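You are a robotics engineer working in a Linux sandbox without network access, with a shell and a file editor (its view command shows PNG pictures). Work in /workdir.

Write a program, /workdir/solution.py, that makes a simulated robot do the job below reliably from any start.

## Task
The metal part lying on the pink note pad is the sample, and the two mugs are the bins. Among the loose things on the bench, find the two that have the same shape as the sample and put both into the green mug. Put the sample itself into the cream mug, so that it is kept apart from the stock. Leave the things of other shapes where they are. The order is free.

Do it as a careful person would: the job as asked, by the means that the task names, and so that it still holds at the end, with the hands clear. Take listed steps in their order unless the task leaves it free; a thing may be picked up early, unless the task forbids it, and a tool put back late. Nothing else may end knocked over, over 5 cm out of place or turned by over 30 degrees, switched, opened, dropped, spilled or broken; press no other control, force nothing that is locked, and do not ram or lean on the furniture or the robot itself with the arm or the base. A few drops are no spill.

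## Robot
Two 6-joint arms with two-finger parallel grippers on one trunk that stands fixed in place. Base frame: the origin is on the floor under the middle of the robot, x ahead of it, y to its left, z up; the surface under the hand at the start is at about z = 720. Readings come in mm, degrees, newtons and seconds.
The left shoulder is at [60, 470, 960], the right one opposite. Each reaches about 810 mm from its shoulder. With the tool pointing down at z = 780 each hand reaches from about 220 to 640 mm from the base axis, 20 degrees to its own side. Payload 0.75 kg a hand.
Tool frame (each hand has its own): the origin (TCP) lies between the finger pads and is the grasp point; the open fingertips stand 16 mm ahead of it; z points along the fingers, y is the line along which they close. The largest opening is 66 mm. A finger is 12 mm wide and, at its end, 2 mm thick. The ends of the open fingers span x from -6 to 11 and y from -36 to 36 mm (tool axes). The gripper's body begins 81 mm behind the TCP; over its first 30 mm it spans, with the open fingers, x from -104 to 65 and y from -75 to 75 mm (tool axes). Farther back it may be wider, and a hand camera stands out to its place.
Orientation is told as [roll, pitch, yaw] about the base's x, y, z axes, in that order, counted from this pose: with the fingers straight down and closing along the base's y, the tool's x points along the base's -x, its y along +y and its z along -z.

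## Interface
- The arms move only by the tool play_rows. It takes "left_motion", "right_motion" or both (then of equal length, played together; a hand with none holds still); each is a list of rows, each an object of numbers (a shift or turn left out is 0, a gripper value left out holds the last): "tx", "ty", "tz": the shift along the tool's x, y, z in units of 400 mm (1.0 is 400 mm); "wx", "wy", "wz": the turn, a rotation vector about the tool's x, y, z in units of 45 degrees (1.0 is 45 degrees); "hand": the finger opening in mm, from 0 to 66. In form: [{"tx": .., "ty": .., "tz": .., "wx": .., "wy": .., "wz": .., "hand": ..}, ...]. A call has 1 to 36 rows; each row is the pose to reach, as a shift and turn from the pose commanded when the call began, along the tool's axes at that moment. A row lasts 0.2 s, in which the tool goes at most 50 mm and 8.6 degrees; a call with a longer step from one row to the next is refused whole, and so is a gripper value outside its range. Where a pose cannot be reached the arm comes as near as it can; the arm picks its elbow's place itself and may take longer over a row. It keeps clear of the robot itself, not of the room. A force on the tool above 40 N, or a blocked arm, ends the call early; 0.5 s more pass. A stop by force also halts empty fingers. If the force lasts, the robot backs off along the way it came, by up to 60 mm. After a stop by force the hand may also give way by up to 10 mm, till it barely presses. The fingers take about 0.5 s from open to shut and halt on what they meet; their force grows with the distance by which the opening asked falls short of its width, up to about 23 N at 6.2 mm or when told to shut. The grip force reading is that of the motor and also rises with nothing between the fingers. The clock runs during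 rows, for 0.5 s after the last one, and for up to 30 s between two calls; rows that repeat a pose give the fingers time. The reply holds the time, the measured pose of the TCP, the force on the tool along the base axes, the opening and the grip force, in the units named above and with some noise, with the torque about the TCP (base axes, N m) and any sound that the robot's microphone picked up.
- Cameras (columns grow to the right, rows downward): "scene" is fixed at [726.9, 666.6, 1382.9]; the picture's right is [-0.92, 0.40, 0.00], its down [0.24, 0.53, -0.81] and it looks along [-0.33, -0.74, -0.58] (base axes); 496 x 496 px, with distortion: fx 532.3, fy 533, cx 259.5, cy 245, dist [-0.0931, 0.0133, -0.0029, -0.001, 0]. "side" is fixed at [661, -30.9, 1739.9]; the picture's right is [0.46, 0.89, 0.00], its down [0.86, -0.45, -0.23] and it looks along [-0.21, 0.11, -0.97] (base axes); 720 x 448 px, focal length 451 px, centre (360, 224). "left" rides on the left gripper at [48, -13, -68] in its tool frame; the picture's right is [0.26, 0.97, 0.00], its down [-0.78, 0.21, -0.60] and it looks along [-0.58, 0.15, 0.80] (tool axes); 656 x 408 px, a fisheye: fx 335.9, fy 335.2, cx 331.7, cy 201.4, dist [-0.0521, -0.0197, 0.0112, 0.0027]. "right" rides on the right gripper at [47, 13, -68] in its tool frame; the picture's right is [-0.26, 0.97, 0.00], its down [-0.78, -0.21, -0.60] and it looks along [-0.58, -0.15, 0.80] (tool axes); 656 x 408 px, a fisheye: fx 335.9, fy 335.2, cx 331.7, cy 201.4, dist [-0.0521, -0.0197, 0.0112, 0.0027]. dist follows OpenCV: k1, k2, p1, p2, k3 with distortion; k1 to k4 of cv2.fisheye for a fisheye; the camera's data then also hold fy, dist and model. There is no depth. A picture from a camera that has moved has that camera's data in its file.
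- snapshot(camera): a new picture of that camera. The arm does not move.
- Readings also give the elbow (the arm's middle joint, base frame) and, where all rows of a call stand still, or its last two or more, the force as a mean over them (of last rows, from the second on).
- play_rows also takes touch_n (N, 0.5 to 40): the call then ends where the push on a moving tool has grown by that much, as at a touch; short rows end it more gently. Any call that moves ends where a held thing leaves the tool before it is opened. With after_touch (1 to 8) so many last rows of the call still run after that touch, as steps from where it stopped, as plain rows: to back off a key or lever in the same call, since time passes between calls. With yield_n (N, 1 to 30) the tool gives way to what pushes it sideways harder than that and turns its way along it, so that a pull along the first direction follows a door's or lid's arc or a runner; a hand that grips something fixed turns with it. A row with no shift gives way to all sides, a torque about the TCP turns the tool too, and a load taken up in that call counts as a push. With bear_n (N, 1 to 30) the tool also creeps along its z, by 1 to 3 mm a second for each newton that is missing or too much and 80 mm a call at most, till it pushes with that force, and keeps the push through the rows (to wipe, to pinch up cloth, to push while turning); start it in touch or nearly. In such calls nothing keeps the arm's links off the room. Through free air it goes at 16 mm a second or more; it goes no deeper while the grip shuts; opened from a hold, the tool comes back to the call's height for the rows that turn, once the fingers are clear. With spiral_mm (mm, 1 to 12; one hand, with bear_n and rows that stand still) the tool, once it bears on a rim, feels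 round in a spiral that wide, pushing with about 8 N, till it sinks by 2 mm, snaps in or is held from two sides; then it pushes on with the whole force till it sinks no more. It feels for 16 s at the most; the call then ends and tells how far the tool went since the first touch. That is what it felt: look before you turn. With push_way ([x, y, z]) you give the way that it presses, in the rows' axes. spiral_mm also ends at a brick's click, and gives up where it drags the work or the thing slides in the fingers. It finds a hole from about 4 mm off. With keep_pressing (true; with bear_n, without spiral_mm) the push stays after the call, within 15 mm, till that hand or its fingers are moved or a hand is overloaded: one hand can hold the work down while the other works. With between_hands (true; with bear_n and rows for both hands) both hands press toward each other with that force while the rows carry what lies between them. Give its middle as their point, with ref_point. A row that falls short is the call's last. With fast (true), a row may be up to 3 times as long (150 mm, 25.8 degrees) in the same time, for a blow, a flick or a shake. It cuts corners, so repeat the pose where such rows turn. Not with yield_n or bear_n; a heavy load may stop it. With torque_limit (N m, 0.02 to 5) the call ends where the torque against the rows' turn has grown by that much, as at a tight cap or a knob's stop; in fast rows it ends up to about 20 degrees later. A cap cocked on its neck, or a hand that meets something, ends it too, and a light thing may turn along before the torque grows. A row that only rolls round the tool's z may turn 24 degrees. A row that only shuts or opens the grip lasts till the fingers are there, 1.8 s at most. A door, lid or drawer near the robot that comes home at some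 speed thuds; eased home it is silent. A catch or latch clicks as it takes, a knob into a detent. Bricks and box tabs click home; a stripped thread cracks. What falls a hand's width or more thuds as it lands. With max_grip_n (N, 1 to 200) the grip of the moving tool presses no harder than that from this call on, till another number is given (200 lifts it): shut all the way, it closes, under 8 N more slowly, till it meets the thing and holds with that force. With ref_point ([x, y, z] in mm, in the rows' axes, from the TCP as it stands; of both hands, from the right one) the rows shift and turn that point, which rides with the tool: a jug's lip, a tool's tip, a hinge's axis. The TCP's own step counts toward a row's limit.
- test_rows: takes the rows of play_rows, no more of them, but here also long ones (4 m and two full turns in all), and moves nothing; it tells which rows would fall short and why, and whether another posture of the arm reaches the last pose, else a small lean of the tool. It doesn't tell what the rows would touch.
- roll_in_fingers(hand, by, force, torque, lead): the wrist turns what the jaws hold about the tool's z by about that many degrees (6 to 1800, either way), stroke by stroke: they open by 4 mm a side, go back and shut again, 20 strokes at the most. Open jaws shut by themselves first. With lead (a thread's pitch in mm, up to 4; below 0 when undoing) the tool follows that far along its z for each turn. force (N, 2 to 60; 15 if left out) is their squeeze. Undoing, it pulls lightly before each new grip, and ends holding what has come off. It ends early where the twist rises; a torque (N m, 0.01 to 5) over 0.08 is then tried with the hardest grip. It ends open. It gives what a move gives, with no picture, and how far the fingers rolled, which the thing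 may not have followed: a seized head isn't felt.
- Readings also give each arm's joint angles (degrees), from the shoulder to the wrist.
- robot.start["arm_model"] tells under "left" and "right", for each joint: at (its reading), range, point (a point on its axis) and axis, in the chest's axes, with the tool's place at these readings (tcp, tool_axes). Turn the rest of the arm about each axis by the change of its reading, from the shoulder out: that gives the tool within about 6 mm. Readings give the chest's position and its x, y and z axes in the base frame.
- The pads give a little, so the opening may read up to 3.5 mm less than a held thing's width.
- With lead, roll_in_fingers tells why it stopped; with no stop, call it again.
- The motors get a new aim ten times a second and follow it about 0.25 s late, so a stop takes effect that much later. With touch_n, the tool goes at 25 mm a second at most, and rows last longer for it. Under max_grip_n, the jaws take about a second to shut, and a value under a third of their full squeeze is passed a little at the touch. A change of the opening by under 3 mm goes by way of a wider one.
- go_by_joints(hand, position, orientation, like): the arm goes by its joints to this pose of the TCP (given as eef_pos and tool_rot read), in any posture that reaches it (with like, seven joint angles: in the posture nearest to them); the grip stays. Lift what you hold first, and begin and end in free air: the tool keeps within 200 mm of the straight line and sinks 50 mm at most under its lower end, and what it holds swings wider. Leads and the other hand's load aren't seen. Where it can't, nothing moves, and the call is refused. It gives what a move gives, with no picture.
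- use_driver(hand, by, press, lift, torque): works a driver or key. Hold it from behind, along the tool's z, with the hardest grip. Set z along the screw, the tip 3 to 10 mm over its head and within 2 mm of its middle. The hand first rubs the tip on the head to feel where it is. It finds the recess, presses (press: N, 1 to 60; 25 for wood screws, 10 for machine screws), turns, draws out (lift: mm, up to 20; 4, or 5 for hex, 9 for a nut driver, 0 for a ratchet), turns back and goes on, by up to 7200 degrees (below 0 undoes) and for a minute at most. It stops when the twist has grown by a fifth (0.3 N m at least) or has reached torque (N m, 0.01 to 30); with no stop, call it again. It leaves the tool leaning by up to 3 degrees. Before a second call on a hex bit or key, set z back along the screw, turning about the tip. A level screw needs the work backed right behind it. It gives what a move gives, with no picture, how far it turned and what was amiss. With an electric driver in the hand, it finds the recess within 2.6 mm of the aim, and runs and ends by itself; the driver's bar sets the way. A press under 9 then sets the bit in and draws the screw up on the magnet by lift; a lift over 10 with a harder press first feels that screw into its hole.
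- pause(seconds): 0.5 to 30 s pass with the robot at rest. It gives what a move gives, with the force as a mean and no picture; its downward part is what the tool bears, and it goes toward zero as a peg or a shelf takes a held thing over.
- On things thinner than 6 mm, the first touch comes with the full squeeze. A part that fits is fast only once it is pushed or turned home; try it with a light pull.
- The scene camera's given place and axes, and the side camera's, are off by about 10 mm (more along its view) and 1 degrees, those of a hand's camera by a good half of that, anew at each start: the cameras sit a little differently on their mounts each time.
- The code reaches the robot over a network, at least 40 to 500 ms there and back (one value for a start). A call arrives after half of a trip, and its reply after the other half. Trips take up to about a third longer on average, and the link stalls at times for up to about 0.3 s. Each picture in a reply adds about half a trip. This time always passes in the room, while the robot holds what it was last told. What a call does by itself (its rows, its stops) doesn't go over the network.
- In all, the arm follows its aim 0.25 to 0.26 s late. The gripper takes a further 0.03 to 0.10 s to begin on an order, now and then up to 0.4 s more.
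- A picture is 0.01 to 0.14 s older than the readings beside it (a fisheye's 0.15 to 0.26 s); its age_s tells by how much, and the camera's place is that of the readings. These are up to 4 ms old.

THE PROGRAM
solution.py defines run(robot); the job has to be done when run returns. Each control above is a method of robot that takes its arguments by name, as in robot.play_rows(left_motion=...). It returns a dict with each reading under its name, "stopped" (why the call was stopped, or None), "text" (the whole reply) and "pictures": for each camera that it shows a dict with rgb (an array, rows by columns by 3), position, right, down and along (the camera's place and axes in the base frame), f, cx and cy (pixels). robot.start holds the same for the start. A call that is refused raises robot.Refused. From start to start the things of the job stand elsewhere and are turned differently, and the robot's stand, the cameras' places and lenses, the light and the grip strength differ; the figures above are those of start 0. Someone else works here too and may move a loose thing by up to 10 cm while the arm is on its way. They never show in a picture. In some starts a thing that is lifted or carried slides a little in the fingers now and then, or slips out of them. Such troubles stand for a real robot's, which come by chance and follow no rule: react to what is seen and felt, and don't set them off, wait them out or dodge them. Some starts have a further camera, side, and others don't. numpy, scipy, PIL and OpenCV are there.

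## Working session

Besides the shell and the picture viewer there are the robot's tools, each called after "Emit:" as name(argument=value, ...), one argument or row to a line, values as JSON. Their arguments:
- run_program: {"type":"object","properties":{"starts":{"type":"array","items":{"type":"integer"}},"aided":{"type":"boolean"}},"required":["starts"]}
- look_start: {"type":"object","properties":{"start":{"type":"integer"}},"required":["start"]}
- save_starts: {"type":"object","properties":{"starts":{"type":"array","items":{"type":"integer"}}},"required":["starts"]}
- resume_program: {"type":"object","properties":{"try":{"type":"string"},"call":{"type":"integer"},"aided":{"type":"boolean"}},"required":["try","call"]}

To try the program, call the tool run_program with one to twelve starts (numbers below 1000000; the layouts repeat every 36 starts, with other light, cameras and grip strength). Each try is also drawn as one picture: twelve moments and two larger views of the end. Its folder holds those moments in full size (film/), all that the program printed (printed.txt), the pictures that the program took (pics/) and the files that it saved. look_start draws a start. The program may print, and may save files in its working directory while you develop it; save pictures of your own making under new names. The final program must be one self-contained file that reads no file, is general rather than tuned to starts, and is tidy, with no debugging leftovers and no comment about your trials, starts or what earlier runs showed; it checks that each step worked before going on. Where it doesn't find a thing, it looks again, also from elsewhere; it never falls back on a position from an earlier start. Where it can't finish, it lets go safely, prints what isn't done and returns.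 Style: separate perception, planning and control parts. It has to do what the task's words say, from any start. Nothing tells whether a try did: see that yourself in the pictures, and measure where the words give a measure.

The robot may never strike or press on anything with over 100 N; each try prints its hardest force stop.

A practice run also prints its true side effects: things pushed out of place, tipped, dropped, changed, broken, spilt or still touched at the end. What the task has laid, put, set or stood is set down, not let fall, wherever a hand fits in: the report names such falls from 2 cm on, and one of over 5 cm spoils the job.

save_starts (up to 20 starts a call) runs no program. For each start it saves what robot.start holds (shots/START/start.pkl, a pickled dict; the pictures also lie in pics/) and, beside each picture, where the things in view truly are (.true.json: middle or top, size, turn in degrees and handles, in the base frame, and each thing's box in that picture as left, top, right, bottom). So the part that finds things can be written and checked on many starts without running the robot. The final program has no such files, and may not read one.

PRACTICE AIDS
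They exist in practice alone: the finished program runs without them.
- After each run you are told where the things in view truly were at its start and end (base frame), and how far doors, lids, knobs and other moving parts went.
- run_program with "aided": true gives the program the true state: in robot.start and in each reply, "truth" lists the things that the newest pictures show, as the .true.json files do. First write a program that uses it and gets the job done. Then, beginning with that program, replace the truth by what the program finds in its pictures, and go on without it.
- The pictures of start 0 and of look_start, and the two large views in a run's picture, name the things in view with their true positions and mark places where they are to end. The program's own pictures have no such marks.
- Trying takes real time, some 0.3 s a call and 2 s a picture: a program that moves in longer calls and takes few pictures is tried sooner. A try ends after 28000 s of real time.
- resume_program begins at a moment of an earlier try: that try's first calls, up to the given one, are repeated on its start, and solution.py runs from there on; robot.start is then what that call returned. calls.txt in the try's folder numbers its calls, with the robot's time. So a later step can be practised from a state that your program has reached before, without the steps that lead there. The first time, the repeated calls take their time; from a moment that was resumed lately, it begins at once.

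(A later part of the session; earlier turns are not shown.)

```bash
cd /workdir; cat src/a_geometry.py src/b_calib.py
```

```text
"""Put the two spoons that match the sample into the green mug and the sample into the cream mug.

Parts: geometry, arm model, perception, planning, control, and the job that ties them together.
Lengths are in mm and angles in degrees. A pose is a 4 x 4 matrix in the base frame.
"""
import copy
import itertools
from dataclasses import dataclass, field, replace

import cv2
import numpy as np
from scipy import ndimage, sparse
from scipy.optimize import least_squares, linear_sum_assignment
from scipy.sparse.csgraph import connected_components
from scipy.sparse.linalg import spsolve
from scipy.spatial.transform import Rotation

SIDES = ("left", "right")
BENCH_Z = 720.0
FULL_OPENING = 66.0
# Two corners of the slab that the arms stand on.
PLATFORM = (np.array([-400.0, -700.0, 770.0]), np.array([175.0, 700.0, 834.0]))


# ======================================================================================
# Geometry
# ======================================================================================

def shift(x=0.0, y=0.0, z=0.0):
    """A pure shift; arrays give a stack of poses."""
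    offset = np.stack(np.broadcast_arrays(x, y, z), -1)
    pose = np.tile(np.eye(4), offset.shape[:-1] + (1, 1))
    pose[..., :3, 3] = offset
    return pose


def turn(axis, angle):
    """A pure turn about "x", "y" or "z"; an array gives a stack of poses."""
    i, j = {"x": (1, 2), "y": (2, 0), "z": (0, 1)}[axis]
    angle = np.radians(angle)
    pose = np.tile(np.eye(4), np.shape(angle) + (1, 1))
    pose[..., i, i] = pose[..., j, j] = np.cos(angle)
    pose[..., j, i] = np.sin(angle)
    pose[..., i, j] = -np.sin(angle)
    return pose


def make_pose(position, axes):
    pose = shift(*np.moveaxis(np.asarray(position, float), -1, 0))
    pose[..., :3, :3] = axes
    return pose


def nudge(values):
    """The pose given by a shift and a rotation vector, six numbers in all."""
    return make_pose(values[:3], Rotation.from_rotvec(values[3:], degrees=True).as_matrix())


def turn_vector(pose):
    return Rotation.from_matrix(pose[..., :3, :3]).as_rotvec(degrees=True)


def place(pose):
    return pose[..., :3, 3]


def transform(pose, points):
    """Points (n, 3) carried by a pose, or by each of a stack of poses."""
    return points @ np.swapaxes(pose[..., :3, :3], -1, -2) + pose[..., None, :3, 3]


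def length(vectors):
    return np.sqrt(np.einsum("...i,...i->...", vectors, vectors))


def unit(vectors):
    return vectors / (length(vectors)[..., None] + 1e-12)


def bearing_of(vectors):
    return np.degrees(np.arctan2(vectors[..., 1], vectors[..., 0]))


def combinations(*values):
    """Every combination of the given values, as one flat array for each."""
    return [grid.ravel() for grid in np.meshgrid(*values, indexing="ij")]


inverse = np.linalg.inv
FINGERS_DOWN = turn("y", 180)


def pose_from_reading(position, angles):
    return make_pose(position, Rotation.from_euler("xyz", angles, degrees=True).as_matrix()) @ FINGERS_DOWN


def reading_angles(pose):
    return Rotation.from_matrix((pose @ FINGERS_DOWN)[:3, :3]).as_euler("xyz", degrees=True)


# ======================================================================================
# Arm model
# ======================================================================================

class ArmModel:
    """Kinematics of one arm, with the errors that calibration finds in its readings.

    Joints: waist, shoulder, elbow, forearm roll, wrist pitch and wrist roll.
    """

    USED = [0, 1, 3, 4, 5, 6]
    # The errors and how large each may be: joint zeros, sag, place of the base, seat of the camera.
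    ZERO, SAG, BASE, SEAT = slice(0, 6), slice(6, 10), slice(10, 13), slice(13, 19)
    SPREAD = np.array([1.2, 0.6, 0.6, 3, 3, 3] + [0.25] * 4 + [1.5] * 3 + [0.5, 0.5, 0.7, 0.25, 0.25, 0.25])

    def __init__(self, start, side):
        model = start["arm_model"][side]
        chest = np.array(start["chest position"])
        points = np.array(model["point"]) + chest
        self.side = side
        self.outward = 1 if side == "left" else -1
        self.shoulder = points[1]
        upper = points[3] - points[1]
        self.upper, self.fore = length(upper), length(points[5] - points[3])
        self.hand = length(np.array(model["tcp"]) + chest - points[5])
        self.signs = np.array([-self.outward, 1, 1, -self.outward, 1, -self.outward])
        ahead = turn("z", self.signs[0] * model["at"][0])[:3, 0]
        self.crook = np.degrees(np.arctan2(upper @ ahead, upper[2])) - model["at"][1]
        self.limits = np.sort(np.array(model["range"])[self.USED] * self.signs[:, None]).T
        self.errors = np.zeros(len(self.SPREAD))
        self.mount = inverse(self.read_pose(start)) @ camera_pose(start["pictures"][side])

    def read_joints(self, reply):
        return np.array(reply[self.side + "_joint angles"])[self.USED] * self.signs

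    def read_pose(self, reply):
        return pose_from_reading(reply[self.side + "_eef_pos"], reply[self.side + "_tool_rot"])

    def robot_joints(self, joints):
        return np.insert(joints * self.signs, 2, 0.0).tolist()

    def frames(self, joints):
        """Poses of the elbow, the wrist and the tool."""
        q = np.moveaxis(joints, -1, 0)
        elbow = (shift(*self.shoulder) @ turn("z", q[0]) @ turn("y", q[1] + self.crook)
                 @ shift(z=self.upper))
        wrist = elbow @ turn("y", q[2] - self.crook) @ shift(z=self.fore) @ turn("z", q[3])
        return elbow, wrist, wrist @ turn("y", q[4]) @ turn("z", q[5]) @ shift(z=self.hand)

    def forward(self, joints):
        return self.frames(joints)[2]

    def solve(self, pose, bend=1):
        """Joints that read as this pose, the wrist bent to the given sign; NaN out of reach."""
        wrist = place(pose) - self.hand * pose[..., :3, 2] - self.shoulder
        cosine = (length(wrist) ** 2 - self.upper ** 2 - self.fore ** 2) / (2 * self.upper * self.fore)
        elbow = np.arccos(np.where(abs(cosine) < 1, cosine, np.nan))
        lean = np.degrees(np.arctan2(length(wrist[..., :2]), wrist[..., 2])
                          - np.arctan2(self.fore * np.sin(elbow), self.upper + self.fore * np.cos(elbow)))
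        elbow = np.degrees(elbow)
        waist = np.degrees(np.arctan2(wrist[..., 1], wrist[..., 0]))
        rest = turn("y", -lean - elbow) @ turn("z", -waist) @ pose
        hand = np.degrees([np.arctan2(bend * rest[..., 1, 2], bend * rest[..., 0, 2]),
                           bend * np.arccos(np.clip(rest[..., 2, 2], -1, 1)),
                           np.arctan2(bend * rest[..., 2, 1], -bend * rest[..., 2, 0])])
        return np.stack([waist, lean - self.crook, elbow + self.crook, *hand], -1)

    def levers(self, joints):
        """Lever of the arm's weight about the shoulder, elbow, forearm roll and wrist pitch."""
        elbow, wrist, tool = self.frames(joints)
        weight = place(wrist) + 90 * tool[..., :3, 2]

        def lever(point, pivot, axis):
            return np.cross(point - pivot, axis)[..., 2]

        across = elbow[..., :3, 1]
        return np.stack([lever(weight, self.shoulder, across) + 0.8 * lever(place(elbow), self.shoulder, across),
                         lever(weight, place(elbow), across),
                         lever(weight, place(wrist), wrist[..., :3, 2]),
                         lever(weight, place(wrist), wrist[..., :3, 1])], -1)

    def joint_errors(self, joints, errors):
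        sag = np.zeros(np.shape(joints))
        sag[..., 1:5] = errors[self.SAG] * self.levers(joints) / [500, 300, 90, 90]
        return errors[self.ZERO] + sag

    def true_pose(self, joints, errors=None):
        """Where the tool really is when the joints read like this."""
        errors = self.errors if errors is None else errors
        return shift(*errors[self.BASE]) @ self.forward(joints + self.joint_errors(joints, errors))

    def true_camera(self, joints, errors=None):
        errors = self.errors if errors is None else errors
        return self.true_pose(joints, errors) @ nudge(errors[self.SEAT]) @ self.mount

    def joints_for(self, pose, bend=1):
        """The joint readings at which the tool really has this pose."""
        joints = self.solve(shift(*-self.errors[self.BASE]) @ pose, bend)
        return joints - self.joint_errors(joints, self.errors)

    def exact_joints(self, reply):
        """The joint readings, their rounding taken out by the finer reading of the tool's place."""
        rounded = self.read_joints(reply)
        solved = self.solve(self.read_pose(reply), 1 if rounded[4] >= 0 else -1)
        return solved if np.all(abs(solved - rounded) < 1) else rounded

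    def slack(self, joints):
        """Distance of the joints from their nearest limit; negative out of reach."""
        room = np.minimum(joints - self.limits[0], self.limits[1] - joints)
        room[..., 2] = joints[..., 2] - self.crook - 10
        return np.nan_to_num(room.min(-1), nan=-1.0)


# ======================================================================================
# Perception: pictures and calibration
# ======================================================================================

# One finger in the tool frame, y counted from its inner face: outline edges and convex pieces.
FINGER_EDGES = np.array([[[19.64, 21.87, -37.6], [7.63, 1.47, 17.41]],
                         [[7.95, 0.2, 17.4], [-2.06, -0.47, 15.68]],
                         [[-1.84, -0.29, 15.68], [-26.05, 6.37, -53.36]]])
FINGER_PIECES = [
    np.array([[-1.8, -0.3, 15.7], [-26, 6.4, -53], [7.6, 1.5, 17.5], [19.6, 22, -38], [7.7, 0.3, 17.5],
              [19.4, 5, -39], [-19, 27, -53]]),
    np.array([[x, y, z] for y in (6.0, 33.0) for x, z in
              [(19, -39), (26, -44), (28, -50), (25, -57), (16, -64), (11, -90), (-23, -90), (-23, -53)]])]
PALM = np.array(combinations((-32, 32), (-75, 75), (-70, -200)), float).T


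def camera_pose(picture):
    axes = np.array([picture["right"], picture["down"], picture["along"]], float).T
    return make_pose(picture["position"], Rotation.from_matrix(axes).as_matrix())


def sample(image, pixels):
    """Values of an image at pixel positions of any shape; zero outside it."""
    flat = pixels.reshape(-1, 2).astype(np.float32)
    rows = np.pad(flat, ((0, -len(flat) % 1024), (0, 0))).reshape(-1, 1024, 2)
    values = cv2.remap(image, rows, None, cv2.INTER_LINEAR)
    return values.reshape((-1,) + image.shape[2:])[:len(flat)].reshape(pixels.shape[:-1] + image.shape[2:])


def blur(image, sigma):
    return cv2.GaussianBlur(image, (0, 0), sigma)


def gradient(image):
    """Slopes along columns and rows, in a new last axis."""
    return np.stack([cv2.Scharr(image, -1, 1, 0), cv2.Scharr(image, -1, 0, 1)], -1) / 32


def edge_field(colour, mask):
    """Edge directions as doubled-angle vectors: of length near 1 on clear edges, near 0 in the grain."""
    across, down = np.moveaxis(gradient(blur(colour, 0.8)), -1, 0)
    xx, yy, xy = (np.einsum("ijk,ijk->ij", a, b) for a, b in ((across, across), (down, down), (across, down)))
    grain = np.percentile((xx + yy)[mask > 0][::7], 35) if mask.any() else 0
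    return np.stack([xx - yy, 2 * xy], -1) * (mask / (xx + yy + 12 * grain + 1e-3))[..., None].astype(np.float32)


class Lens:
    """The fisheye lens of a hand camera."""

    def __init__(self, picture):
        self.focal = np.array([picture["f"], picture["fy"]])
        self.centre = np.array([picture["cx"], picture["cy"]])
        self.series = list(picture["dist"])[::-1] + [1.0]
        self.shape = picture["rgb"].shape[:2]

    def project(self, points):
        radius = length(points[..., :2]) + 1e-9
        angle = np.minimum(np.arctan2(radius, points[..., 2]), 1.5)
        scale = angle * np.polyval(self.series, angle ** 2) / radius
        return points[..., :2] * scale[..., None] * self.focal + self.centre

    def field(self):
        """The part of the picture inside the lens's dark border."""
        rows, columns = np.indices(self.shape)
        inside = np.hypot(columns - self.centre[0], rows - self.centre[1]) < 0.51 * self.shape[1]
        return cv2.erode(inside.astype(np.uint8), np.ones((5, 5)), borderValue=0)

    def hide(self, mask, corners):
        """Clear from a mask what a convex body, given in the camera's frame, covers."""
        steps = np.linspace(0, 1, 7)[:, None, None, None]
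        points = (corners[:, None] * steps + corners[None] * (1 - steps)).reshape(-1, 3)
        points = points[points[:, 2] > 1]
        if len(points):
            cv2.fillConvexPoly(mask, cv2.convexHull(self.project(points).astype(np.int32)), 0)


def finger_pieces(opening):
    return [(piece + [0, opening / 2, 0]) * [1, sign, 1] for piece in FINGER_PIECES for sign in (-1, 1)]


class View:
    """One picture of a hand camera, in logarithms, where light and colour cast only add."""

    def __init__(self, picture, model, joints, opening):
        self.rgb = np.asarray(picture["rgb"])
        self.colour = np.log(self.rgb.astype(np.float32) + 12)
        self.lens = Lens(picture)
        self.model, self.joints, self.opening = model, joints, opening
        self.mouth = None
        self.locate()
        self.cast = np.median(self.colour[self.free > 0][::11], 0)

    def locate(self):
        """Work out, with the present calibration, the camera's pose and what the fingers leave free."""
        self.pose = self.model.true_camera(self.joints)
        self.free = self.lens.field()
        tool = self.pose @ inverse(self.model.mount)
        self.cover([transform(tool, piece) for piece in finger_pieces(self.opening)])

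    def cover(self, bodies):
        uncovered = np.ones(self.lens.shape, np.uint8)
        for corners in bodies:
            self.lens.hide(uncovered, transform(inverse(self.pose), corners))
        self.free = (self.free * cv2.erode(uncovered, np.ones((9, 9)))).astype(np.float32)
        self.edges = []

    def past(self, bodies, mouth=None):
        """This view without what convex bodies cover, or a wall below a round mouth (middle, radius)."""
        view = copy.copy(self)
        view.mouth = mouth
        view.cover(bodies)
        return view

    def project(self, points):
        return self.lens.project((points - place(self.pose)) @ self.pose[:3, :3])

    def sees(self, points, pixels):
        """Whether points are in the picture and hidden neither by the fingers nor by the platform."""
        rise = place(self.pose) - points
        overhang = PLATFORM[1] - points
        behind = (overhang[..., 0] > 0) & (overhang[..., 0] * rise[..., 2] > overhang[..., 2] * rise[..., 0])
        if self.mouth:
            offset = points - self.mouth[0]
            crossing = offset - rise * offset[..., 2:] / rise[..., 2:]
            behind |= (offset[..., 2] < 0) & (length(crossing) > self.mouth[1])
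        return (sample(self.free, pixels) > 0.99) & ~behind

    def edge_support(self, points, tangents, tolerance):
        """How clearly edges run along the tangents, within so many mm of the points; and which are seen."""
        if not self.edges:
            self.edges = [edge_field(self.colour, self.free)]
            for _ in range(4):
                self.edges.append(cv2.pyrDown(self.edges[-1]))
        distance = length(points.reshape(-1, 3).mean(0) - place(self.pose))
        level = int(np.clip(np.round(np.log2(tolerance * self.lens.focal[0] / distance / 0.7)), 0, 4))
        pixels = self.project(points)
        x, y = np.moveaxis(unit(self.project(points + tangents) - pixels), -1, 0)
        edges, seen = sample(self.edges[level], pixels / 2 ** level), self.sees(points, pixels)
        return (edges[..., 0] * (y * y - x * x) - edges[..., 1] * 2 * x * y) * seen, seen


class Sheet:
    """A level grid on which views are laid out: columns run along x and rows along y."""

    def __init__(self, low, high, step, height):
        self.low, self.step, self.height = np.array(low, float), step, height
        x, y = np.meshgrid(np.arange(low[0], high[0], step), np.arange(low[1], high[1], step))
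        self.points = np.stack([x, y, np.full(x.shape, height)], -1)

    def cells(self, points):
        return (points[..., :2] - self.low) / self.step

    def position(self, cells):
        flat = self.low + np.asarray(cells) * self.step
        return np.concatenate([flat, np.full(flat.shape[:-1] + (1,), self.height)], -1)

    def lay(self, view, flattest=30):
        """The pixel of each cell in a view, and whether the view sees that cell steeply enough."""
        pixels = view.project(self.points)
        steep = unit(place(view.pose) - self.points)[..., 2] > np.sin(np.radians(flattest))
        return pixels, steep & view.sees(self.points, pixels)


WORK_AREA = ((110, -470), (900, 470))


def fit_mount(views):
    """The camera's pose on the hand, from the outline of the open fingers in its pictures."""
    lens, given = views[0].lens, views[0].model.mount
    mean = np.mean([view.rgb.astype(np.float32).mean(-1) for view in views], 0)
    field = lens.field().astype(np.float32)
    points, tangents = [], []
    for (first, last), count in zip(FINGER_EDGES + [0, views[0].opening / 2, 0], (20, 8, 20)):
        for sign in (-1, 1):
            points.append(np.linspace(first, last, count + 2)[1:-1] * [1, sign, 1])
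            tangents.append(np.tile(sign * unit(last - first) * [1, sign, 1], (count, 1)))
    points, tangents = np.vstack(points), np.vstack(tangents)

    def outline(mount):
        pixels = lens.project(transform(inverse(mount), points))
        along = unit(lens.project(transform(inverse(mount), points + tangents)) - pixels)
        return pixels, along[..., ::-1] * [-1, 1]

    lateral = np.arange(-12.0, 12.1)
    mounts = given @ shift(*combinations(lateral, lateral, np.arange(-19.5, 20, 1.5)))
    pixels, outward = outline(mounts)
    slopes = gradient(blur(np.log(mean + 12), 2.5)) * field[..., None]
    rise = (sample(slopes, pixels) * outward).sum(-1)
    mount = mounts[np.tanh(rise / 0.03).mean(-1).argmax()]

    slopes = gradient(blur(mean, 0.8))
    offset = np.r_[place(inverse(given) @ mount), 0, 0, 0]
    for span in (7, 4, 2.5):
        pixels, outward = outline(given @ nudge(offset))
        probes = pixels[:, None] + np.arange(-span, span + 0.01, 0.25)[:, None] * outward[:, None]
        rise = np.maximum((sample(slopes, probes) * outward[:, None]).sum(-1), 1e-3) ** 4
        edge = (probes * rise[..., None]).sum(1) / rise.sum(1)[:, None]
        seen = sample(field, probes).min(1) > 0.99

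        def misfit(values):
            gaps = ((outline(given @ nudge(values))[0] - edge) * outward).sum(-1)[seen]
            return np.r_[gaps, 2 * values / [5, 5, 8, 0.5, 0.5, 0.5]]

        offset = least_squares(misfit, offset, loss="soft_l1").x
    return given @ nudge(offset)


def landmarks(view):
    """Distinct spots of the bench in a view: rough places, camera rays and descriptors."""
    sheet = Sheet(*WORK_AREA, 1.0, BENCH_Z + 5)
    pixels, seen = sheet.lay(view)
    weight = seen.astype(np.float32)
    grey = sample(view.colour.mean(-1), pixels)
    grey -= cv2.blur(grey * weight, (75, 75)) / (cv2.blur(weight, (75, 75)) + 1e-3)
    image = np.clip(grey * weight * 110 + 128, 0, 255).astype(np.uint8)
    sift = cv2.SIFT_create(contrastThreshold=0.015, edgeThreshold=8)
    spots = sift.detect(image, cv2.erode(seen.astype(np.uint8), np.ones((15, 15))))
    spots = {tuple(np.round(spot.pt)): spot for spot in spots if spot.size < 25}.values()
    spots = sorted(spots, key=lambda spot: -spot.response)[:500]
    if len(spots) < 8:
        return None
    for spot in spots:
        spot.angle = 0
    spots, descriptors = sift.compute(image, spots)
    places = sheet.position([spot.pt for spot in spots])
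    return places, unit(transform(inverse(view.pose), places)), descriptors


def match_landmarks(first, second):
    """Index pairs of the spots that two views have in common."""
    near = (length(first[0][:, None] - second[0][None]) < 110).astype(np.uint8)
    pairs = np.array([(found[0].queryIdx, found[0].trainIdx)
                      for found in cv2.BFMatcher().knnMatch(first[2], second[2], 2, near)
                      if len(found) == 2 and found[0].distance < 0.75 * found[1].distance], int).reshape(-1, 2)
    if len(pairs) < 8:
        return pairs[:0]
    _, agree = cv2.findHomography(first[0][pairs[:, 0], :2], second[0][pairs[:, 1], :2], cv2.RANSAC, 5)
    return pairs[agree.ravel() > 0] if agree is not None and agree.sum() >= 7 else pairs[:0]


def link_views(views):
    """Sightings of spots that several views share: view index, spot index, rough place and ray."""
    found = [(index, marks) for index, marks in enumerate(map(landmarks, views)) if marks]
    starts = np.cumsum([0] + [len(marks[0]) for _, marks in found])
    links = np.vstack([np.zeros((0, 2), int)] + [match_landmarks(found[i][1], found[j][1]) + starts[[i, j]]
                                                 for i, j in itertools.combinations(range(len(found)), 2)])
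    if not len(links):
        return None
    graph = sparse.coo_matrix((np.ones(len(links)), links.T), shape=(starts[-1],) * 2)
    spot = connected_components(graph, directed=False)[1]
    seen_in = np.repeat([index for index, _ in found], np.diff(starts))
    keep = np.bincount(spot)[spot] >= 2
    places, rays = (np.vstack([marks[k] for _, marks in found])[keep] for k in (0, 1))
    return seen_in[keep], np.unique(spot[keep], return_inverse=True)[1], places, rays


def adjust_bundle(models, views, sightings):
    """Bundle adjustment of both arms' errors; gives the number of sightings that fit, for each view."""
    seen_in, spot, places, rays = sightings
    spots = np.array([np.median(places[spot == index], 0) for index in range(spot.max() + 1)])
    size, count = len(ArmModel.SPREAD), len(spot)
    owner = np.array([models.index(view.model) for view in views])
    joints = np.array([view.joints for view in views])
    columns = np.hstack([owner[seen_in, None] * size + np.arange(size), 2 * size + spot[:, None] * 3 + np.arange(3)])
    indices = (np.repeat(np.arange(3 * count), size + 3), np.repeat(columns, 3, 0).ravel())
    focal = views[0].lens.focal[0]
    for step in range(16):
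        cameras, effects = np.zeros((len(views), 4, 4)), np.zeros((len(views), size, 6))
        for index, model in enumerate(models):
            own = owner == index
            cameras[own] = model.true_camera(joints[own])
            for k, change in enumerate(np.eye(size) * 0.01):
                moved = model.true_camera(joints[own], model.errors + change)
                effects[own, k] = np.hstack([place(moved) - place(cameras[own]),
                                             np.radians(turn_vector(moved @ inverse(cameras[own])))]) / 0.01
        lines = spots[spot] - place(cameras)[seen_in]
        expected, observed = unit(lines), np.einsum("nij,nj->ni", cameras[seen_in, :3, :3], rays)
        misses = (expected - observed) * focal
        weight = 1 / np.hypot(1, length(misses) / max(1.0, 30 * 0.6 ** step))
        by_spot = (np.eye(3) - expected[:, :, None] * expected[:, None]) / length(lines)[:, None, None]
        by_error = -effects[seen_in, :, :3] @ by_spot - np.cross(effects[seen_in, :, 3:], observed[:, None])
        entries = np.concatenate([np.swapaxes(by_error, 1, 2), by_spot], 2) * (focal * weight)[:, None, None]
        jacobian = sparse.csr_matrix((entries.ravel(), indices))
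        heights = spots[:, 2] - np.median(spots[:, 2])
        strays = np.r_[models[0].errors, models[1].errors, np.outer(heights, [0, 0, 1]).ravel()]
        stiffness = np.r_[np.tile(ArmModel.SPREAD, 2), np.tile([1e3, 1e3, 100], len(spots))] ** -2.0
        change = spsolve((jacobian.T @ jacobian + sparse.diags(stiffness)).tocsc(),
                         -jacobian.T @ (misses * weight[:, None]).ravel() - stiffness * strays)
        for index, model in enumerate(models):
            model.errors += change[index * size:(index + 1) * size]
        spots += change[2 * size:].reshape(-1, 3)
    return np.bincount(seen_in[length(misses) < 1.5], minlength=len(views))


def calibrate(models, views):
    """Find the arms' errors from what their views have in common; tells whether most views then agree."""
    for model in models:
        model.errors[:] = 0
    for view in views:
        view.locate()
    sightings = link_views(views)
    if sightings is None:
        return False
    fitting = adjust_bundle(models, views, sightings)
    for view in views:
        view.locate()
    return np.mean(fitting >= 5) > 0.5
```

```bash
cd /workdir; cat src/c_things.py
```

```text
# ======================================================================================
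# Perception: mugs, note pad and spoons
# ======================================================================================

MUG_RADIUS, MUG_HEIGHT, MUG_FLOOR = 39.0, 95.0, 7.0
SPOON_LENGTH = 140.0
SEARCH_AREA = ((110, -440), (790, 450))
LEAST_LIKENESS, LEAST_CLARITY = 0.19, 0.38


class Outline:
    """Curves, in a thing's own frame, along which it shows edges; they are judged in named parts."""

    def __init__(self, **parts):
        curves = [(name, curve) for name, (_, members) in parts.items() for curve in members]
        self.points = np.vstack([curve for _, curve in curves])
        self.tangents = np.vstack([unit(np.gradient(curve, axis=0)) for _, curve in curves])
        names = np.concatenate([[name] * len(curve) for name, curve in curves])
        self.members = np.array([names == name for name in parts], float).T
        self.weights = np.array([weight for weight, _ in parts.values()])

    def support(self, views, poses, tolerance):
        """The mean edge support of each part, for each pose."""
        points = transform(poses, self.points)
        tangents = self.tangents @ np.swapaxes(poses[..., :3, :3], -1, -2)
        total, count = np.sum([view.edge_support(points, tangents, tolerance) for view in views], 0) @ self.members
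        return total / np.maximum(count, 0.6 * np.sqrt(len(views)) * self.members.sum(0))

    def score(self, views, poses, tolerance):
        parts = self.support(views, poses, tolerance)
        return np.where(self.weights < 0, np.maximum(parts, 0), parts) @ self.weights

    def fit(self, views, pose_of, spread, tolerances, trials=200, start=0.0):
        """Search round a start, ever more finely, for the values whose pose the pictures support best."""
        random = np.random.default_rng(0)
        spread = np.array(spread, float)
        kept, scatter = np.zeros((1, len(spread))), np.diag(spread ** 2)
        for tolerance in tolerances:
            steps = random.multivariate_normal(0 * spread, scatter, trials)
            values = np.vstack([kept, kept[random.integers(len(kept), size=trials)] + steps])
            scores = self.score(views, pose_of(*(start + values).T), tolerance) - 0.002 * length(values / spread) ** 2
            kept = values[np.argsort(-scores)[:trials // 14]]
            scatter = 0.5 * np.cov(kept.T) + 0.1 * scatter
        return pose_of(*start + kept[:3].mean(0))

    def search(self, views, pose_of, grid, spread, count=6):
        """Poses fitted from the best points of a grid of values: those that peak along its first axis."""
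        values = np.stack(np.meshgrid(*grid, indexing="ij"), -1).reshape(len(grid[0]), -1, len(grid))
        scores = np.array([self.score(views, pose_of(*row.T), 1.5) for row in values])
        best = scores.max(1)
        tops = np.flatnonzero(best == ndimage.maximum_filter1d(best, 5))
        starts = [values[row, scores[row].argmax()] for row in sorted(tops, key=lambda row: -best[row])[:count]]
        return [self.fit(views, pose_of, spread, (1.5, 1.0, 0.7, 0.7), start=start) for start in starts]


def spoon_height(along):
    """Height of a lying spoon's outline, so far from the end of its handle."""
    return np.interp(along, [0, 12, 22, 32, 52, 72, 84, 93, 115, 140],
                     [1.5, 1.3, 2.0, 3.4, 7.0, 10.9, 12.8, 12.0, 9.4, 8.6])


def spoon_half_width(along):
    bowl = 14.4 * np.sqrt(np.clip(1 - ((along - 116.5) / 23.5) ** 2, 0, 1))
    return np.maximum(bowl, np.interp(along, [15, 30, 50, 70, 88], [4.3, 4.0, 3.4, 2.7, 2.3]))


def handle_curves(first, last, count, beside=0.0):
    along = np.linspace(first, last, count)
    return [np.c_[along, sign * (spoon_half_width(along) + beside), spoon_height(along)] for sign in (-1, 1)]


def bowl_curve(beside=0.0):
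    angle = np.radians(np.linspace(-160, 160, 22))
    along = 116.5 + (23.5 + beside) * np.cos(angle)
    return np.c_[along, (14.4 + beside) * np.sin(angle) * (1 - 0.08 * np.cos(angle)), spoon_height(along)]


def circle(radius, count=36):
    angle = np.linspace(0, 2 * np.pi, count, endpoint=False)
    return radius * np.c_[np.cos(angle), np.sin(angle), 0 * angle]


def ear_curves(radius, half_width):
    angle = np.radians(np.linspace(-80, 80, 12))
    return [np.c_[46 + radius * np.cos(angle), np.full(12, y), -41 + radius * np.sin(angle)]
            for y in (-half_width, half_width)]


# A spoon's frame: x runs from the end of the handle to the tip of the bowl, z out of the hollow side.
HANDLE_END = np.array([[1.2, -2.6, 1.5], [0, 0, 1.5], [1.2, 2.6, 1.5]])
KEEL = np.array([[100, 0, 4.5], [106, 0, 1.8], [112, 0, 0.4], [118, 0, 0], [124, 0, 0.6], [130, 0, 2.1], [135, 0, 4.4]])
SPOON_MIDDLE, SPOON_BOWL, SPOON_TIP = shift([70.0, 116.0, SPOON_LENGTH], 0.0, [7.0, 9.0, 8.6])
TURNED_OVER = SPOON_MIDDLE @ turn("x", 180) @ inverse(SPOON_MIDDLE)
LYING_SPOON = Outline(handle=(0.5, handle_curves(4, 88, 15)), bowl=(0.45, [bowl_curve()]), end=(0.05, [HANDLE_END]),
                      beyond=(-0.15, handle_curves(-22, -7, 3)),
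                      beside=(-0.35, handle_curves(4, 80, 6, 8.0) + [bowl_curve(8.0)[1:-1:2]]))
HELD_SPOON = Outline(tail=(0.3, handle_curves(4, 44, 9)), neck=(0.3, handle_curves(50, 90, 9)),
                     bowl=(0.2, [bowl_curve()]), keel=(0.1, [KEEL]), end=(0.1, [HANDLE_END]),
                     beyond=(-0.15, handle_curves(-16, -5, 3)), ahead=(-0.15, handle_curves(145, 156, 3)))
STANDING_SPOON = Outline(tail=(0.45, handle_curves(3, 32, 6)), neck=(0.45, handle_curves(44, 88, 7)),
                         end=(0.1, [HANDLE_END]), beyond=(-0.1, handle_curves(-14, -6, 2)),
                         beside=(-0.3, handle_curves(6, 76, 5, 7.0)))
RIM = Outline(outer=(0.6, [circle(MUG_RADIUS)]), inner=(0.4, [circle(MUG_RADIUS - 4)]))
WALL = Outline(sides=(1.0, [np.linspace([6, sign * 38.4, -12], [6, sign * 37.5, -85], 10) for sign in (-1, 1)]))
EAR = Outline(outer=(1.0, ear_curves(26, 5.5)), inner=(0.5, ear_curves(18, 5.5)), round=(-0.5, ear_curves(37, 13)))


def middle(spoon):
    return place(spoon @ SPOON_MIDDLE)


def displacement(first, second):
    """How far a spoon's parts lie, on average, from where they are at another pose."""
    axis = np.linspace([0, 0, 7], [SPOON_LENGTH, 0, 7], 5)
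    return length(transform(first, axis) - transform(second, axis)).mean()


def varied(spoon, pivot=SPOON_MIDDLE):
    """The poses near a spoon's, as a function of a shift and three turns about a pivot in its frame."""
    def pose_of(along, across, up, yaw, pitch, roll):
        return (spoon @ pivot @ shift(along, across, up) @ turn("y", pitch) @ turn("z", yaw) @ turn("x", roll)
                @ inverse(pivot))
    return pose_of


def contrast(colour):
    return np.sqrt((gradient(blur(colour, 0.8)) ** 2).sum(-1).mean(-1))


def fuse(views, sheet, flattest, feature):
    """The mean, over the views that see each cell of a sheet, of a feature of their pictures."""
    total, count = 0.0, 0.0
    for view in views:
        pixels, seen = sheet.lay(view, flattest)
        total = total + np.atleast_3d(feature(sample(view.colour, pixels), seen)) * seen[..., None]
        count = count + seen[..., None]
    return (total / (count + 0.3)).astype(np.float32)


def peaks(scores, sheet, spacing, count):
    """Places of the highest local maxima of a score on a sheet."""
    found = np.argwhere((scores == ndimage.maximum_filter(scores, spacing)) & (scores > 0.02))
    return sheet.position(found[np.argsort(-scores[tuple(found.T)])[:count], ::-1])


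def views_of(views, point, flattest=35, most=8):
    """The nearest views that see a point."""
    seeing = [view for view in views if view.sees(point, view.project(point))
              and unit(place(view.pose) - point)[2] > np.sin(np.radians(flattest))]
    return sorted(seeing, key=lambda view: length(place(view.pose) - point))[:most]


def area_round(point, reach=190):
    return point[:2] - reach, point[:2] + reach


class SpoonSkin:
    """Judges whether there is bare metal within a spoon's outline and a plain ground round it."""

    def __init__(self):
        x, y = np.meshgrid(np.arange(-14, 155.0), np.arange(-28, 29.0))
        body = (abs(y) <= spoon_half_width(x)) & (x >= 0) & (x <= SPOON_LENGTH)
        distance = ndimage.distance_transform_edt(~body)
        self.points = np.stack([x, y, spoon_height(x)], -1)
        self.body, self.ground, self.bowl = body, (distance > 5) & (distance < 12), x > 93
        self.quarters = [body & self.bowl & (i * (x - 116) > 0) & (j * y > 0) for i in (-1, 1) for j in (-1, 1)]

    def patches(self, views, spoon):
        """The colours on and round a spoon in each view, and where they are seen."""
        points = transform(spoon, self.points)
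        pixels = [view.project(points) for view in views]
        return (np.array([blur(sample(view.colour, at) - view.cast, 0.7) for view, at in zip(views, pixels)]),
                np.array([view.sees(points, at) for view, at in zip(views, pixels)]))

    def flaws(self, views, spoon):
        colour, seen = self.patches(views, spoon)
        busy = np.array([contrast(patch) for patch in colour])

        def mean(values, part):
            return (values * (seen & part)).sum() / max((seen & part).sum(), 30)

        glitter = min(mean(busy, quarter) for quarter in self.quarters)
        dull = mean(busy, self.ground & self.bowl) / (glitter + 1e-6)
        tinted = mean(length(colour - colour.mean(-1, keepdims=True)) > 0.25, self.body)
        lopsided = mean(abs(colour - colour[:, ::-1]).mean(-1), self.ground & seen[:, ::-1])
        return dull + lopsided + 2 * tinted if glitter > 0 else np.inf

    def sparkle(self, views, spoon):
        """The contrast within the bowl in its weakest direction: reflections run every way, edges only one."""
        bowl, weakest = self.body & self.bowl, []
        for colour, seen in zip(*self.patches(views, spoon)):
            if seen[bowl].mean() > 0.6:
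                slopes = gradient(blur(colour.mean(-1), 0.7))[bowl & seen]
                weakest.append(np.linalg.svd(slopes, compute_uv=False)[-1] / np.sqrt(len(slopes)))
        return np.mean(weakest) if weakest else 0.0


SPOON_SKIN = SpoonSkin()


def spoon_likeness(views, spoon):
    """How much like a lying spoon the views look at a pose: in outline, and in what is within it."""
    views = views_of(views, place(spoon @ SPOON_BOWL))
    if not views:
        return 0.0
    handle, bowl, _, _, beside = np.maximum(LYING_SPOON.support(views, spoon, 0.8), 0)
    return np.clip([np.sqrt(handle * bowl) - 0.4 * beside, 1.4 - SPOON_SKIN.flaws(views, spoon),
                    SPOON_SKIN.sparkle(views, spoon) / 0.07], 0, 1).prod()


def refine_spoon(views, spoon, spread=(5, 3, 3, 3, 2, 8)):
    return LYING_SPOON.fit(views, varied(spoon), spread, (2.5, 2.0, 1.5, 1.0, 0.8, 0.8))


def spoon_at(views, bowl):
    """The spoon, either way up, that best fits a glittering spot taken for its bowl; or None."""
    heading, x, y = combinations(np.arange(0, 360, 4), (-5, 0, 5), (-5, 0, 5))
    poses = shift(bowl[0] + x, bowl[1] + y, bowl[2] - 9) @ turn("z", heading) @ shift(x=-116)
    rough = poses[LYING_SPOON.score(views, poses, 2.5).argmax()]
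    if SPOON_SKIN.flaws(views, rough) > 1.5:
        return None
    upright = refine_spoon(views, rough)
    overturned = refine_spoon(views, upright @ TURNED_OVER, (4, 3, 3, 3, 5, 8))
    scores = LYING_SPOON.score(views, np.array([upright, overturned]), 0.8)
    return overturned if scores[1] > scores[0] + 0.015 else upright


def past_mugs(views, mugs):
    return [view.past([piece for mug in mugs for piece in mug.pieces()]) for view in views]


def overlap(first, second):
    """Whether two outlines of spoons lie for the most part on one another."""
    first, second = (transform(spoon, np.linspace([0, 0, 7], [SPOON_LENGTH, 0, 7], 29)) for spoon in (first, second))
    return np.median(length((first[:, None] - second)[..., :2]).min(1)) < 7 or length(first[23] - second[23]) < 18


def find_spoons(views, mugs, bench, area=SEARCH_AREA, candidates=14):
    """The spoons that lie in an area, the clearest first. Where the bench's map shows other things, it takes more."""
    views = past_mugs(views, mugs)
    offsets = length(np.stack(np.mgrid[-36:37, -36:37], -1))
    ring = ((offsets > 29) & (offsets < 36)).astype(np.float32)
    rated = []
    for height in (9, 19):
        sheet = Sheet(*area, 1.0, BENCH_Z + height)
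        busy = fuse(views, sheet, 35, lambda colour, _: contrast(colour))[..., 0]
        glitter = cv2.erode(blur(busy, 4), (offsets < 8).astype(np.uint8)[28:45, 28:45])
        for bowl in peaks(glitter / (cv2.filter2D(busy, -1, ring / ring.sum()) + 0.03), sheet, 31, candidates):
            near = views_of(views, bowl)
            spoon = spoon_at(near, bowl) if near else None
            if spoon is not None:
                doubt = 0.6 * bench.clutter_under(spoon) if bench else 0.1
                rated.append((spoon_likeness(views, spoon) * (1 - doubt), spoon))
    spoons = []
    for likeness, spoon in sorted(rated, key=lambda item: -item[0]):
        if likeness > LEAST_LIKENESS and not any(overlap(spoon, other) for other in spoons):
            spoons.append(spoon)
    return spoons


def spoon_below(views, spoon):
    """A spoon's pose made exact from just above it; None if it is not there."""
    fitted = LYING_SPOON.fit(views, varied(spoon), (2, 2, 0.3, 1.2, 0.3, 3), (1.5, 1.0, 0.7, 0.5))
    return fitted if LYING_SPOON.support(views, fitted, 0.8)[:2].max() > 0.3 else None


class HandView:
    """A picture of the other hand, judged in that hand's frame, less the edges that a backdrop shows too."""

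    def __init__(self, view, tool, opening, backdrop, mouth=None):
        self.view = view.past([transform(tool, piece) for piece in finger_pieces(opening) + [PALM]], mouth)
        self.tool, self.backdrop = tool, backdrop

    def edge_support(self, points, tangents, tolerance):
        curves = transform(self.tool, points), tangents @ self.tool[:3, :3].T
        support, seen = self.view.edge_support(*curves, tolerance)
        return support - np.maximum(self.backdrop.edge_support(*curves, tolerance)[0], 0) * seen, seen


def measure_hold(views, hold):
    """The tool's pose on a spoon that may have slid and swung in the fingers; None if no spoon shows there."""
    def pose_of(pitch, along, up, yaw, roll):
        return (pads @ turn("y", pitch) @ shift(z=up) @ turn("z", yaw) @ turn("x", roll)
                @ shift(-along, 0, -spoon_height(along)))

    pads = shift(3, 0, 11) @ turn("y", -np.degrees(np.arctan2(hold[0, 2], hold[0, 0])))
    grid = np.arange(-105, 106, 2.5), np.arange(4, 92, 5), np.arange(-12, 13, 3), [0], (0, 180)
    spoons = np.array([spoon for view in views for spoon in HELD_SPOON.search([view], pose_of, grid, (3, 6, 2, 2, 7))])
    # The play in the joints shifts the hand a little from one picture to the next.
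    play = shift(*combinations(range(-4, 5), [0], range(-4, 5)))[:, None]
    scores = np.mean([HELD_SPOON.score([view], play @ spoons, 0.7).max(0) for view in views], 0)
    scores -= [0.1 * min(displacement(spoon, inverse(hold)) / 25, 1) for spoon in spoons]
    return inverse(spoons[scores.argmax()]) if scores.max() > 0.22 else None


@dataclass(eq=False)
class Mug:
    rim: np.ndarray
    ear: float
    colour: str
    spoons: list = field(default_factory=list)
    looked_from: list = field(default_factory=list)

    @property
    def mouth(self):
        return self.rim, MUG_RADIUS - 5

    def pieces(self):
        """Convex bodies that cover the cup, its ear and the handles that stand in it."""
        cup = self.rim + np.vstack([circle(MUG_RADIUS, 16), circle(MUG_RADIUS - 2, 16) - [0, 0, MUG_HEIGHT]])
        ear = transform(shift(*self.rim) @ turn("z", self.ear), np.vstack(ear_curves(32, 6)))
        return [cup, ear] + [transform(spoon, np.vstack(handle_curves(0, 50, 2))) for spoon in self.spoons]


def judge_wall(view, rim):
    """How clear the outline and how green the colour of a mug's side is; None if the view doesn't show it."""
    toward = place(view.pose) - rim
    facing = shift(*rim) @ turn("z", bearing_of(toward))
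    bearing, drop = combinations(range(-45, 46, 15), range(12, 80, 10))
    points = place(facing @ turn("z", bearing) @ shift(MUG_RADIUS - 1, 0, -drop))
    pixels = view.project(points)
    seen = view.sees(points, pixels)
    if seen.sum() < 10 or length(toward[:2]) < 80:
        return None
    return WALL.score([view], facing, 1.2), np.median(sample(view.colour, pixels)[seen] @ [-1, 1, 0])


def ear_bearing(views, mug):
    """The direction in which a mug's ear stands out."""
    bearings = np.arange(0, 360, 3)
    views = [view.past(mug.pieces()[:1]) for view in views]
    return bearings[EAR.score(views, shift(*mug.rim) @ turn("z", bearings), 2.0).argmax()]


def refine_rim(views, rim, spread=2.0):
    """The middle of a mug's rim near a guess, and how clearly the views show it."""
    pose = RIM.fit(views, lambda *offset: shift(*rim - [0, 0, 1]) @ shift(*offset),
                   (spread, spread, 2 if len(views) > 1 else 0.3), (spread, 1.5, 0.8, 0.8), 100)
    return place(pose) + [0, 0, 1], RIM.score(views, pose, 0.8)


def mug_has_moved(views, mug):
    """Whether views that have a mug's place in them fail to show its rim there."""
    points = mug.rim + circle(MUG_RADIUS)
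    views = [view for view in views_of(views, mug.rim, 12) if view.sees(points, view.project(points)).mean() > 0.7]
    if not views:
        return False
    rim, clarity = refine_rim(views, mug.rim, 3.0)
    return clarity < 0.3 or length(rim - mug.rim) > 9


def find_mugs(views, area=SEARCH_AREA):
    """The mugs that stand in an area, found by their rims: the clearest one of each colour."""
    sheet = Sheet(*area, 1.0, BENCH_Z + MUG_HEIGHT)
    edges = fuse(views, sheet, 14, edge_field)
    y, x = np.mgrid[-42:43, -42:43]
    ring, angle = abs(np.hypot(x, y) - MUG_RADIUS + 2) < 3.5, 2 * np.arctan2(y, x)
    roundness = sum(cv2.filter2D(edges[..., channel], -1, ring * wave(angle) / ring.sum())
                    for channel, wave in enumerate((np.cos, np.sin)))
    rated = []
    for centre in peaks(roundness, sheet, 51, 4):
        near = views_of(views, centre, 14)
        rim, clarity = refine_rim(near, centre) if near else (centre, 0)
        walls = [wall for wall in (judge_wall(view, rim) for view in near) if wall]
        outline, greenness = np.median(walls, 0) if walls else (0, 0)
        if clarity > 0.38 and outline > 0.15:
            mug = Mug(rim, 0.0, "green" if greenness > 0.2 else "cream")
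            mug.ear = ear_bearing(near, mug)
            rated.append((clarity * outline * min(len(near), 3), mug))
    return {mug.colour: mug for _, mug in sorted(rated, key=lambda item: item[0])}


def standing_clarity(views, spoon):
    tail, neck, _, _, beside = np.maximum(STANDING_SPOON.support(views, spoon, 0.7), 0)
    return np.sqrt(tail * neck) - 0.4 * beside


def standing_spoons(views, mug):
    """The spoons that stand in a mug, their handles leaning on its rim."""
    def pose_of(bearing, x, y, z, roll):
        rest = place(turn("z", bearing) @ shift(MUG_RADIUS - 6))
        tip = place(turn("z", bearing) @ shift(x - 22, y, z + MUG_FLOOR + 2 - MUG_HEIGHT))
        down = unit(tip - rest)
        return (shift(*(mug.rim + tip).T) @ turn("z", bearing_of(down))
                @ turn("y", -np.degrees(np.arcsin(down[..., 2]))) @ turn("x", roll) @ turn("y", 2.7)
                @ shift(-SPOON_LENGTH, 0, -spoon_height(SPOON_LENGTH)))

    views = [view.past([], mug.mouth) for view in views]
    grid = np.arange(0, 360, 4), np.arange(-8, 50, 11), np.arange(-24, 25, 8), [0], (0, 90, 180, 270)
    fitted = STANDING_SPOON.search(views, pose_of, grid, (3, 7, 6, 3, 40))
    spoons = []
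    for spoon in sorted(fitted, key=lambda spoon: -standing_clarity(views, spoon)):
        if standing_clarity(views, spoon) > LEAST_CLARITY:
            spoons.append(spoon)
            # What one handle explains must not count for another.
            pieces = [transform(spoon, np.vstack(handle_curves(at, at + 35, 3))) for at in (0, 35, 70, 105)]
            views = [view.past(pieces, view.mouth) for view in views]
    return spoons


class BenchMap:
    """The bench from above, fused from all views: where it is bare, how high things are, where the pad is."""

    def __init__(self, views, spoons):
        self.sheet = Sheet((110, -540), (800, 560), 2.0, BENCH_Z + 6)
        colour, seen = self.fuse_colours(views)
        red, green, blue = np.moveaxis(blur(colour, 1.0), -1, 0)
        levels = np.clip(colour * 70 + 128, 0, 255).astype(np.uint8)
        stands_out = abs(levels.astype(float) - cv2.medianBlur(levels, 25)).max(-1) / 70 > 0.13
        tinted = (abs(red - green - 0.03) > 0.12) | (abs(blue - red + 0.07) > 0.19)
        self.covered = self.painted((stands_out | tinted | ~seen).astype(np.uint8), spoons, 0)
        self.covered = cv2.morphologyEx(self.covered, cv2.MORPH_OPEN, np.ones((2, 2)))
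        self.relief = self.heights()
        self.pad = self.find_pad(colour)
        things = self.covered * ndimage.binary_erosion(seen, iterations=12, border_value=1)
        if self.pad is not None:
            things[length(self.sheet.points - self.pad) < 66] = 0
        self.clearance = cv2.distanceTransform(1 - things, cv2.DIST_L2, 5) * self.sheet.step

    def fuse_colours(self, views):
        """The colour of each cell, counted from the bench's, and whether any view sees it."""
        layers = []
        for view in views:
            pixels, seen = self.sheet.lay(view, 38)
            layers.append(np.ma.array(sample(blur(view.colour, 1.0), pixels), mask=np.dstack([~seen] * 3)))
        layers = np.ma.array(layers)
        for _ in range(4):
            coarse = layers[:, ::5, ::5]
            casts = np.ma.median((coarse - np.ma.median(coarse, 0)).reshape(len(views), -1, 3), 1)
            layers -= casts.filled(0)[:, None, None]
        fused = np.ma.median(layers, 0)
        seen = ~np.ma.getmaskarray(fused)[..., 0]
        return (fused - np.median(fused.data[seen], 0)).filled(0).astype(np.float32), seen

    def painted(self, mask, spoons, value):
        mask = mask.copy()
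        for spoon in spoons:
            cells = self.sheet.cells(transform(spoon, LYING_SPOON.points))
            cv2.fillConvexPoly(mask, cv2.convexHull(np.round(cells).astype(np.int32)), value)
        return mask

    def heights(self):
        """Heights that the hands keep above: over loose things, and over bulky ones such as pillows."""
        _, regions = cv2.connectedComponents(1 - cv2.dilate(self.covered, np.ones((7, 7))))
        bare = regions == np.bincount(regions.ravel(), regions.ravel() > 0).argmax()
        bulky = (~bare & (self.sheet.points[..., 0] > PLATFORM[1][0] + 150)).astype(np.uint8)
        bulky = cv2.dilate(cv2.erode(bulky, np.ones((81, 81))), np.ones((85, 85)))
        depth = cv2.distanceTransform(bulky, cv2.DIST_L2, 5) * self.sheet.step
        return BENCH_Z + np.interp(depth, [0, 30, 160], [20, 70, 150]).astype(np.float32)

    def height_at(self, points):
        return sample(self.relief, np.clip(self.sheet.cells(points), 0, np.array(self.relief.shape[::-1]) - 1))

    def clearance_at(self, points):
        """The distance from the things that are to be left alone; nought off the map."""
        return sample(self.clearance, self.sheet.cells(points))

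    def clutter_under(self, spoon):
        """The share of a spoon's outline that lies on such things."""
        return np.mean(self.clearance_at(transform(spoon, np.vstack(handle_curves(4, 88, 15) + [bowl_curve()]))) < 5)

    def free_space(self, spoons):
        """A function that gives the distance from all that is not bare bench, with spoons lying like this."""
        bare = 1 - self.painted(self.covered, spoons, 1)
        distance = cv2.distanceTransform(bare, cv2.DIST_L2, 5) * self.sheet.step
        return lambda points: sample(distance, self.sheet.cells(points))

    def find_pad(self, colour):
        """The middle of the pink note pad, or None."""
        red, green, blue = np.moveaxis(colour, -1, 0)
        pink = ((red - green > 0.12) & (blue - green > 0.06)).astype(np.uint8)
        pink = cv2.morphologyEx(pink, cv2.MORPH_OPEN, np.ones((5, 5)))
        pink = cv2.morphologyEx(pink, cv2.MORPH_CLOSE, np.ones((15, 15)))
        _, _, stats, centres = cv2.connectedComponentsWithStats(pink)
        areas = np.r_[0, stats[1:, cv2.CC_STAT_AREA]] * self.sheet.step ** 2
        return self.sheet.position(centres[areas.argmax()]) if areas.max() > 2000 else None
```

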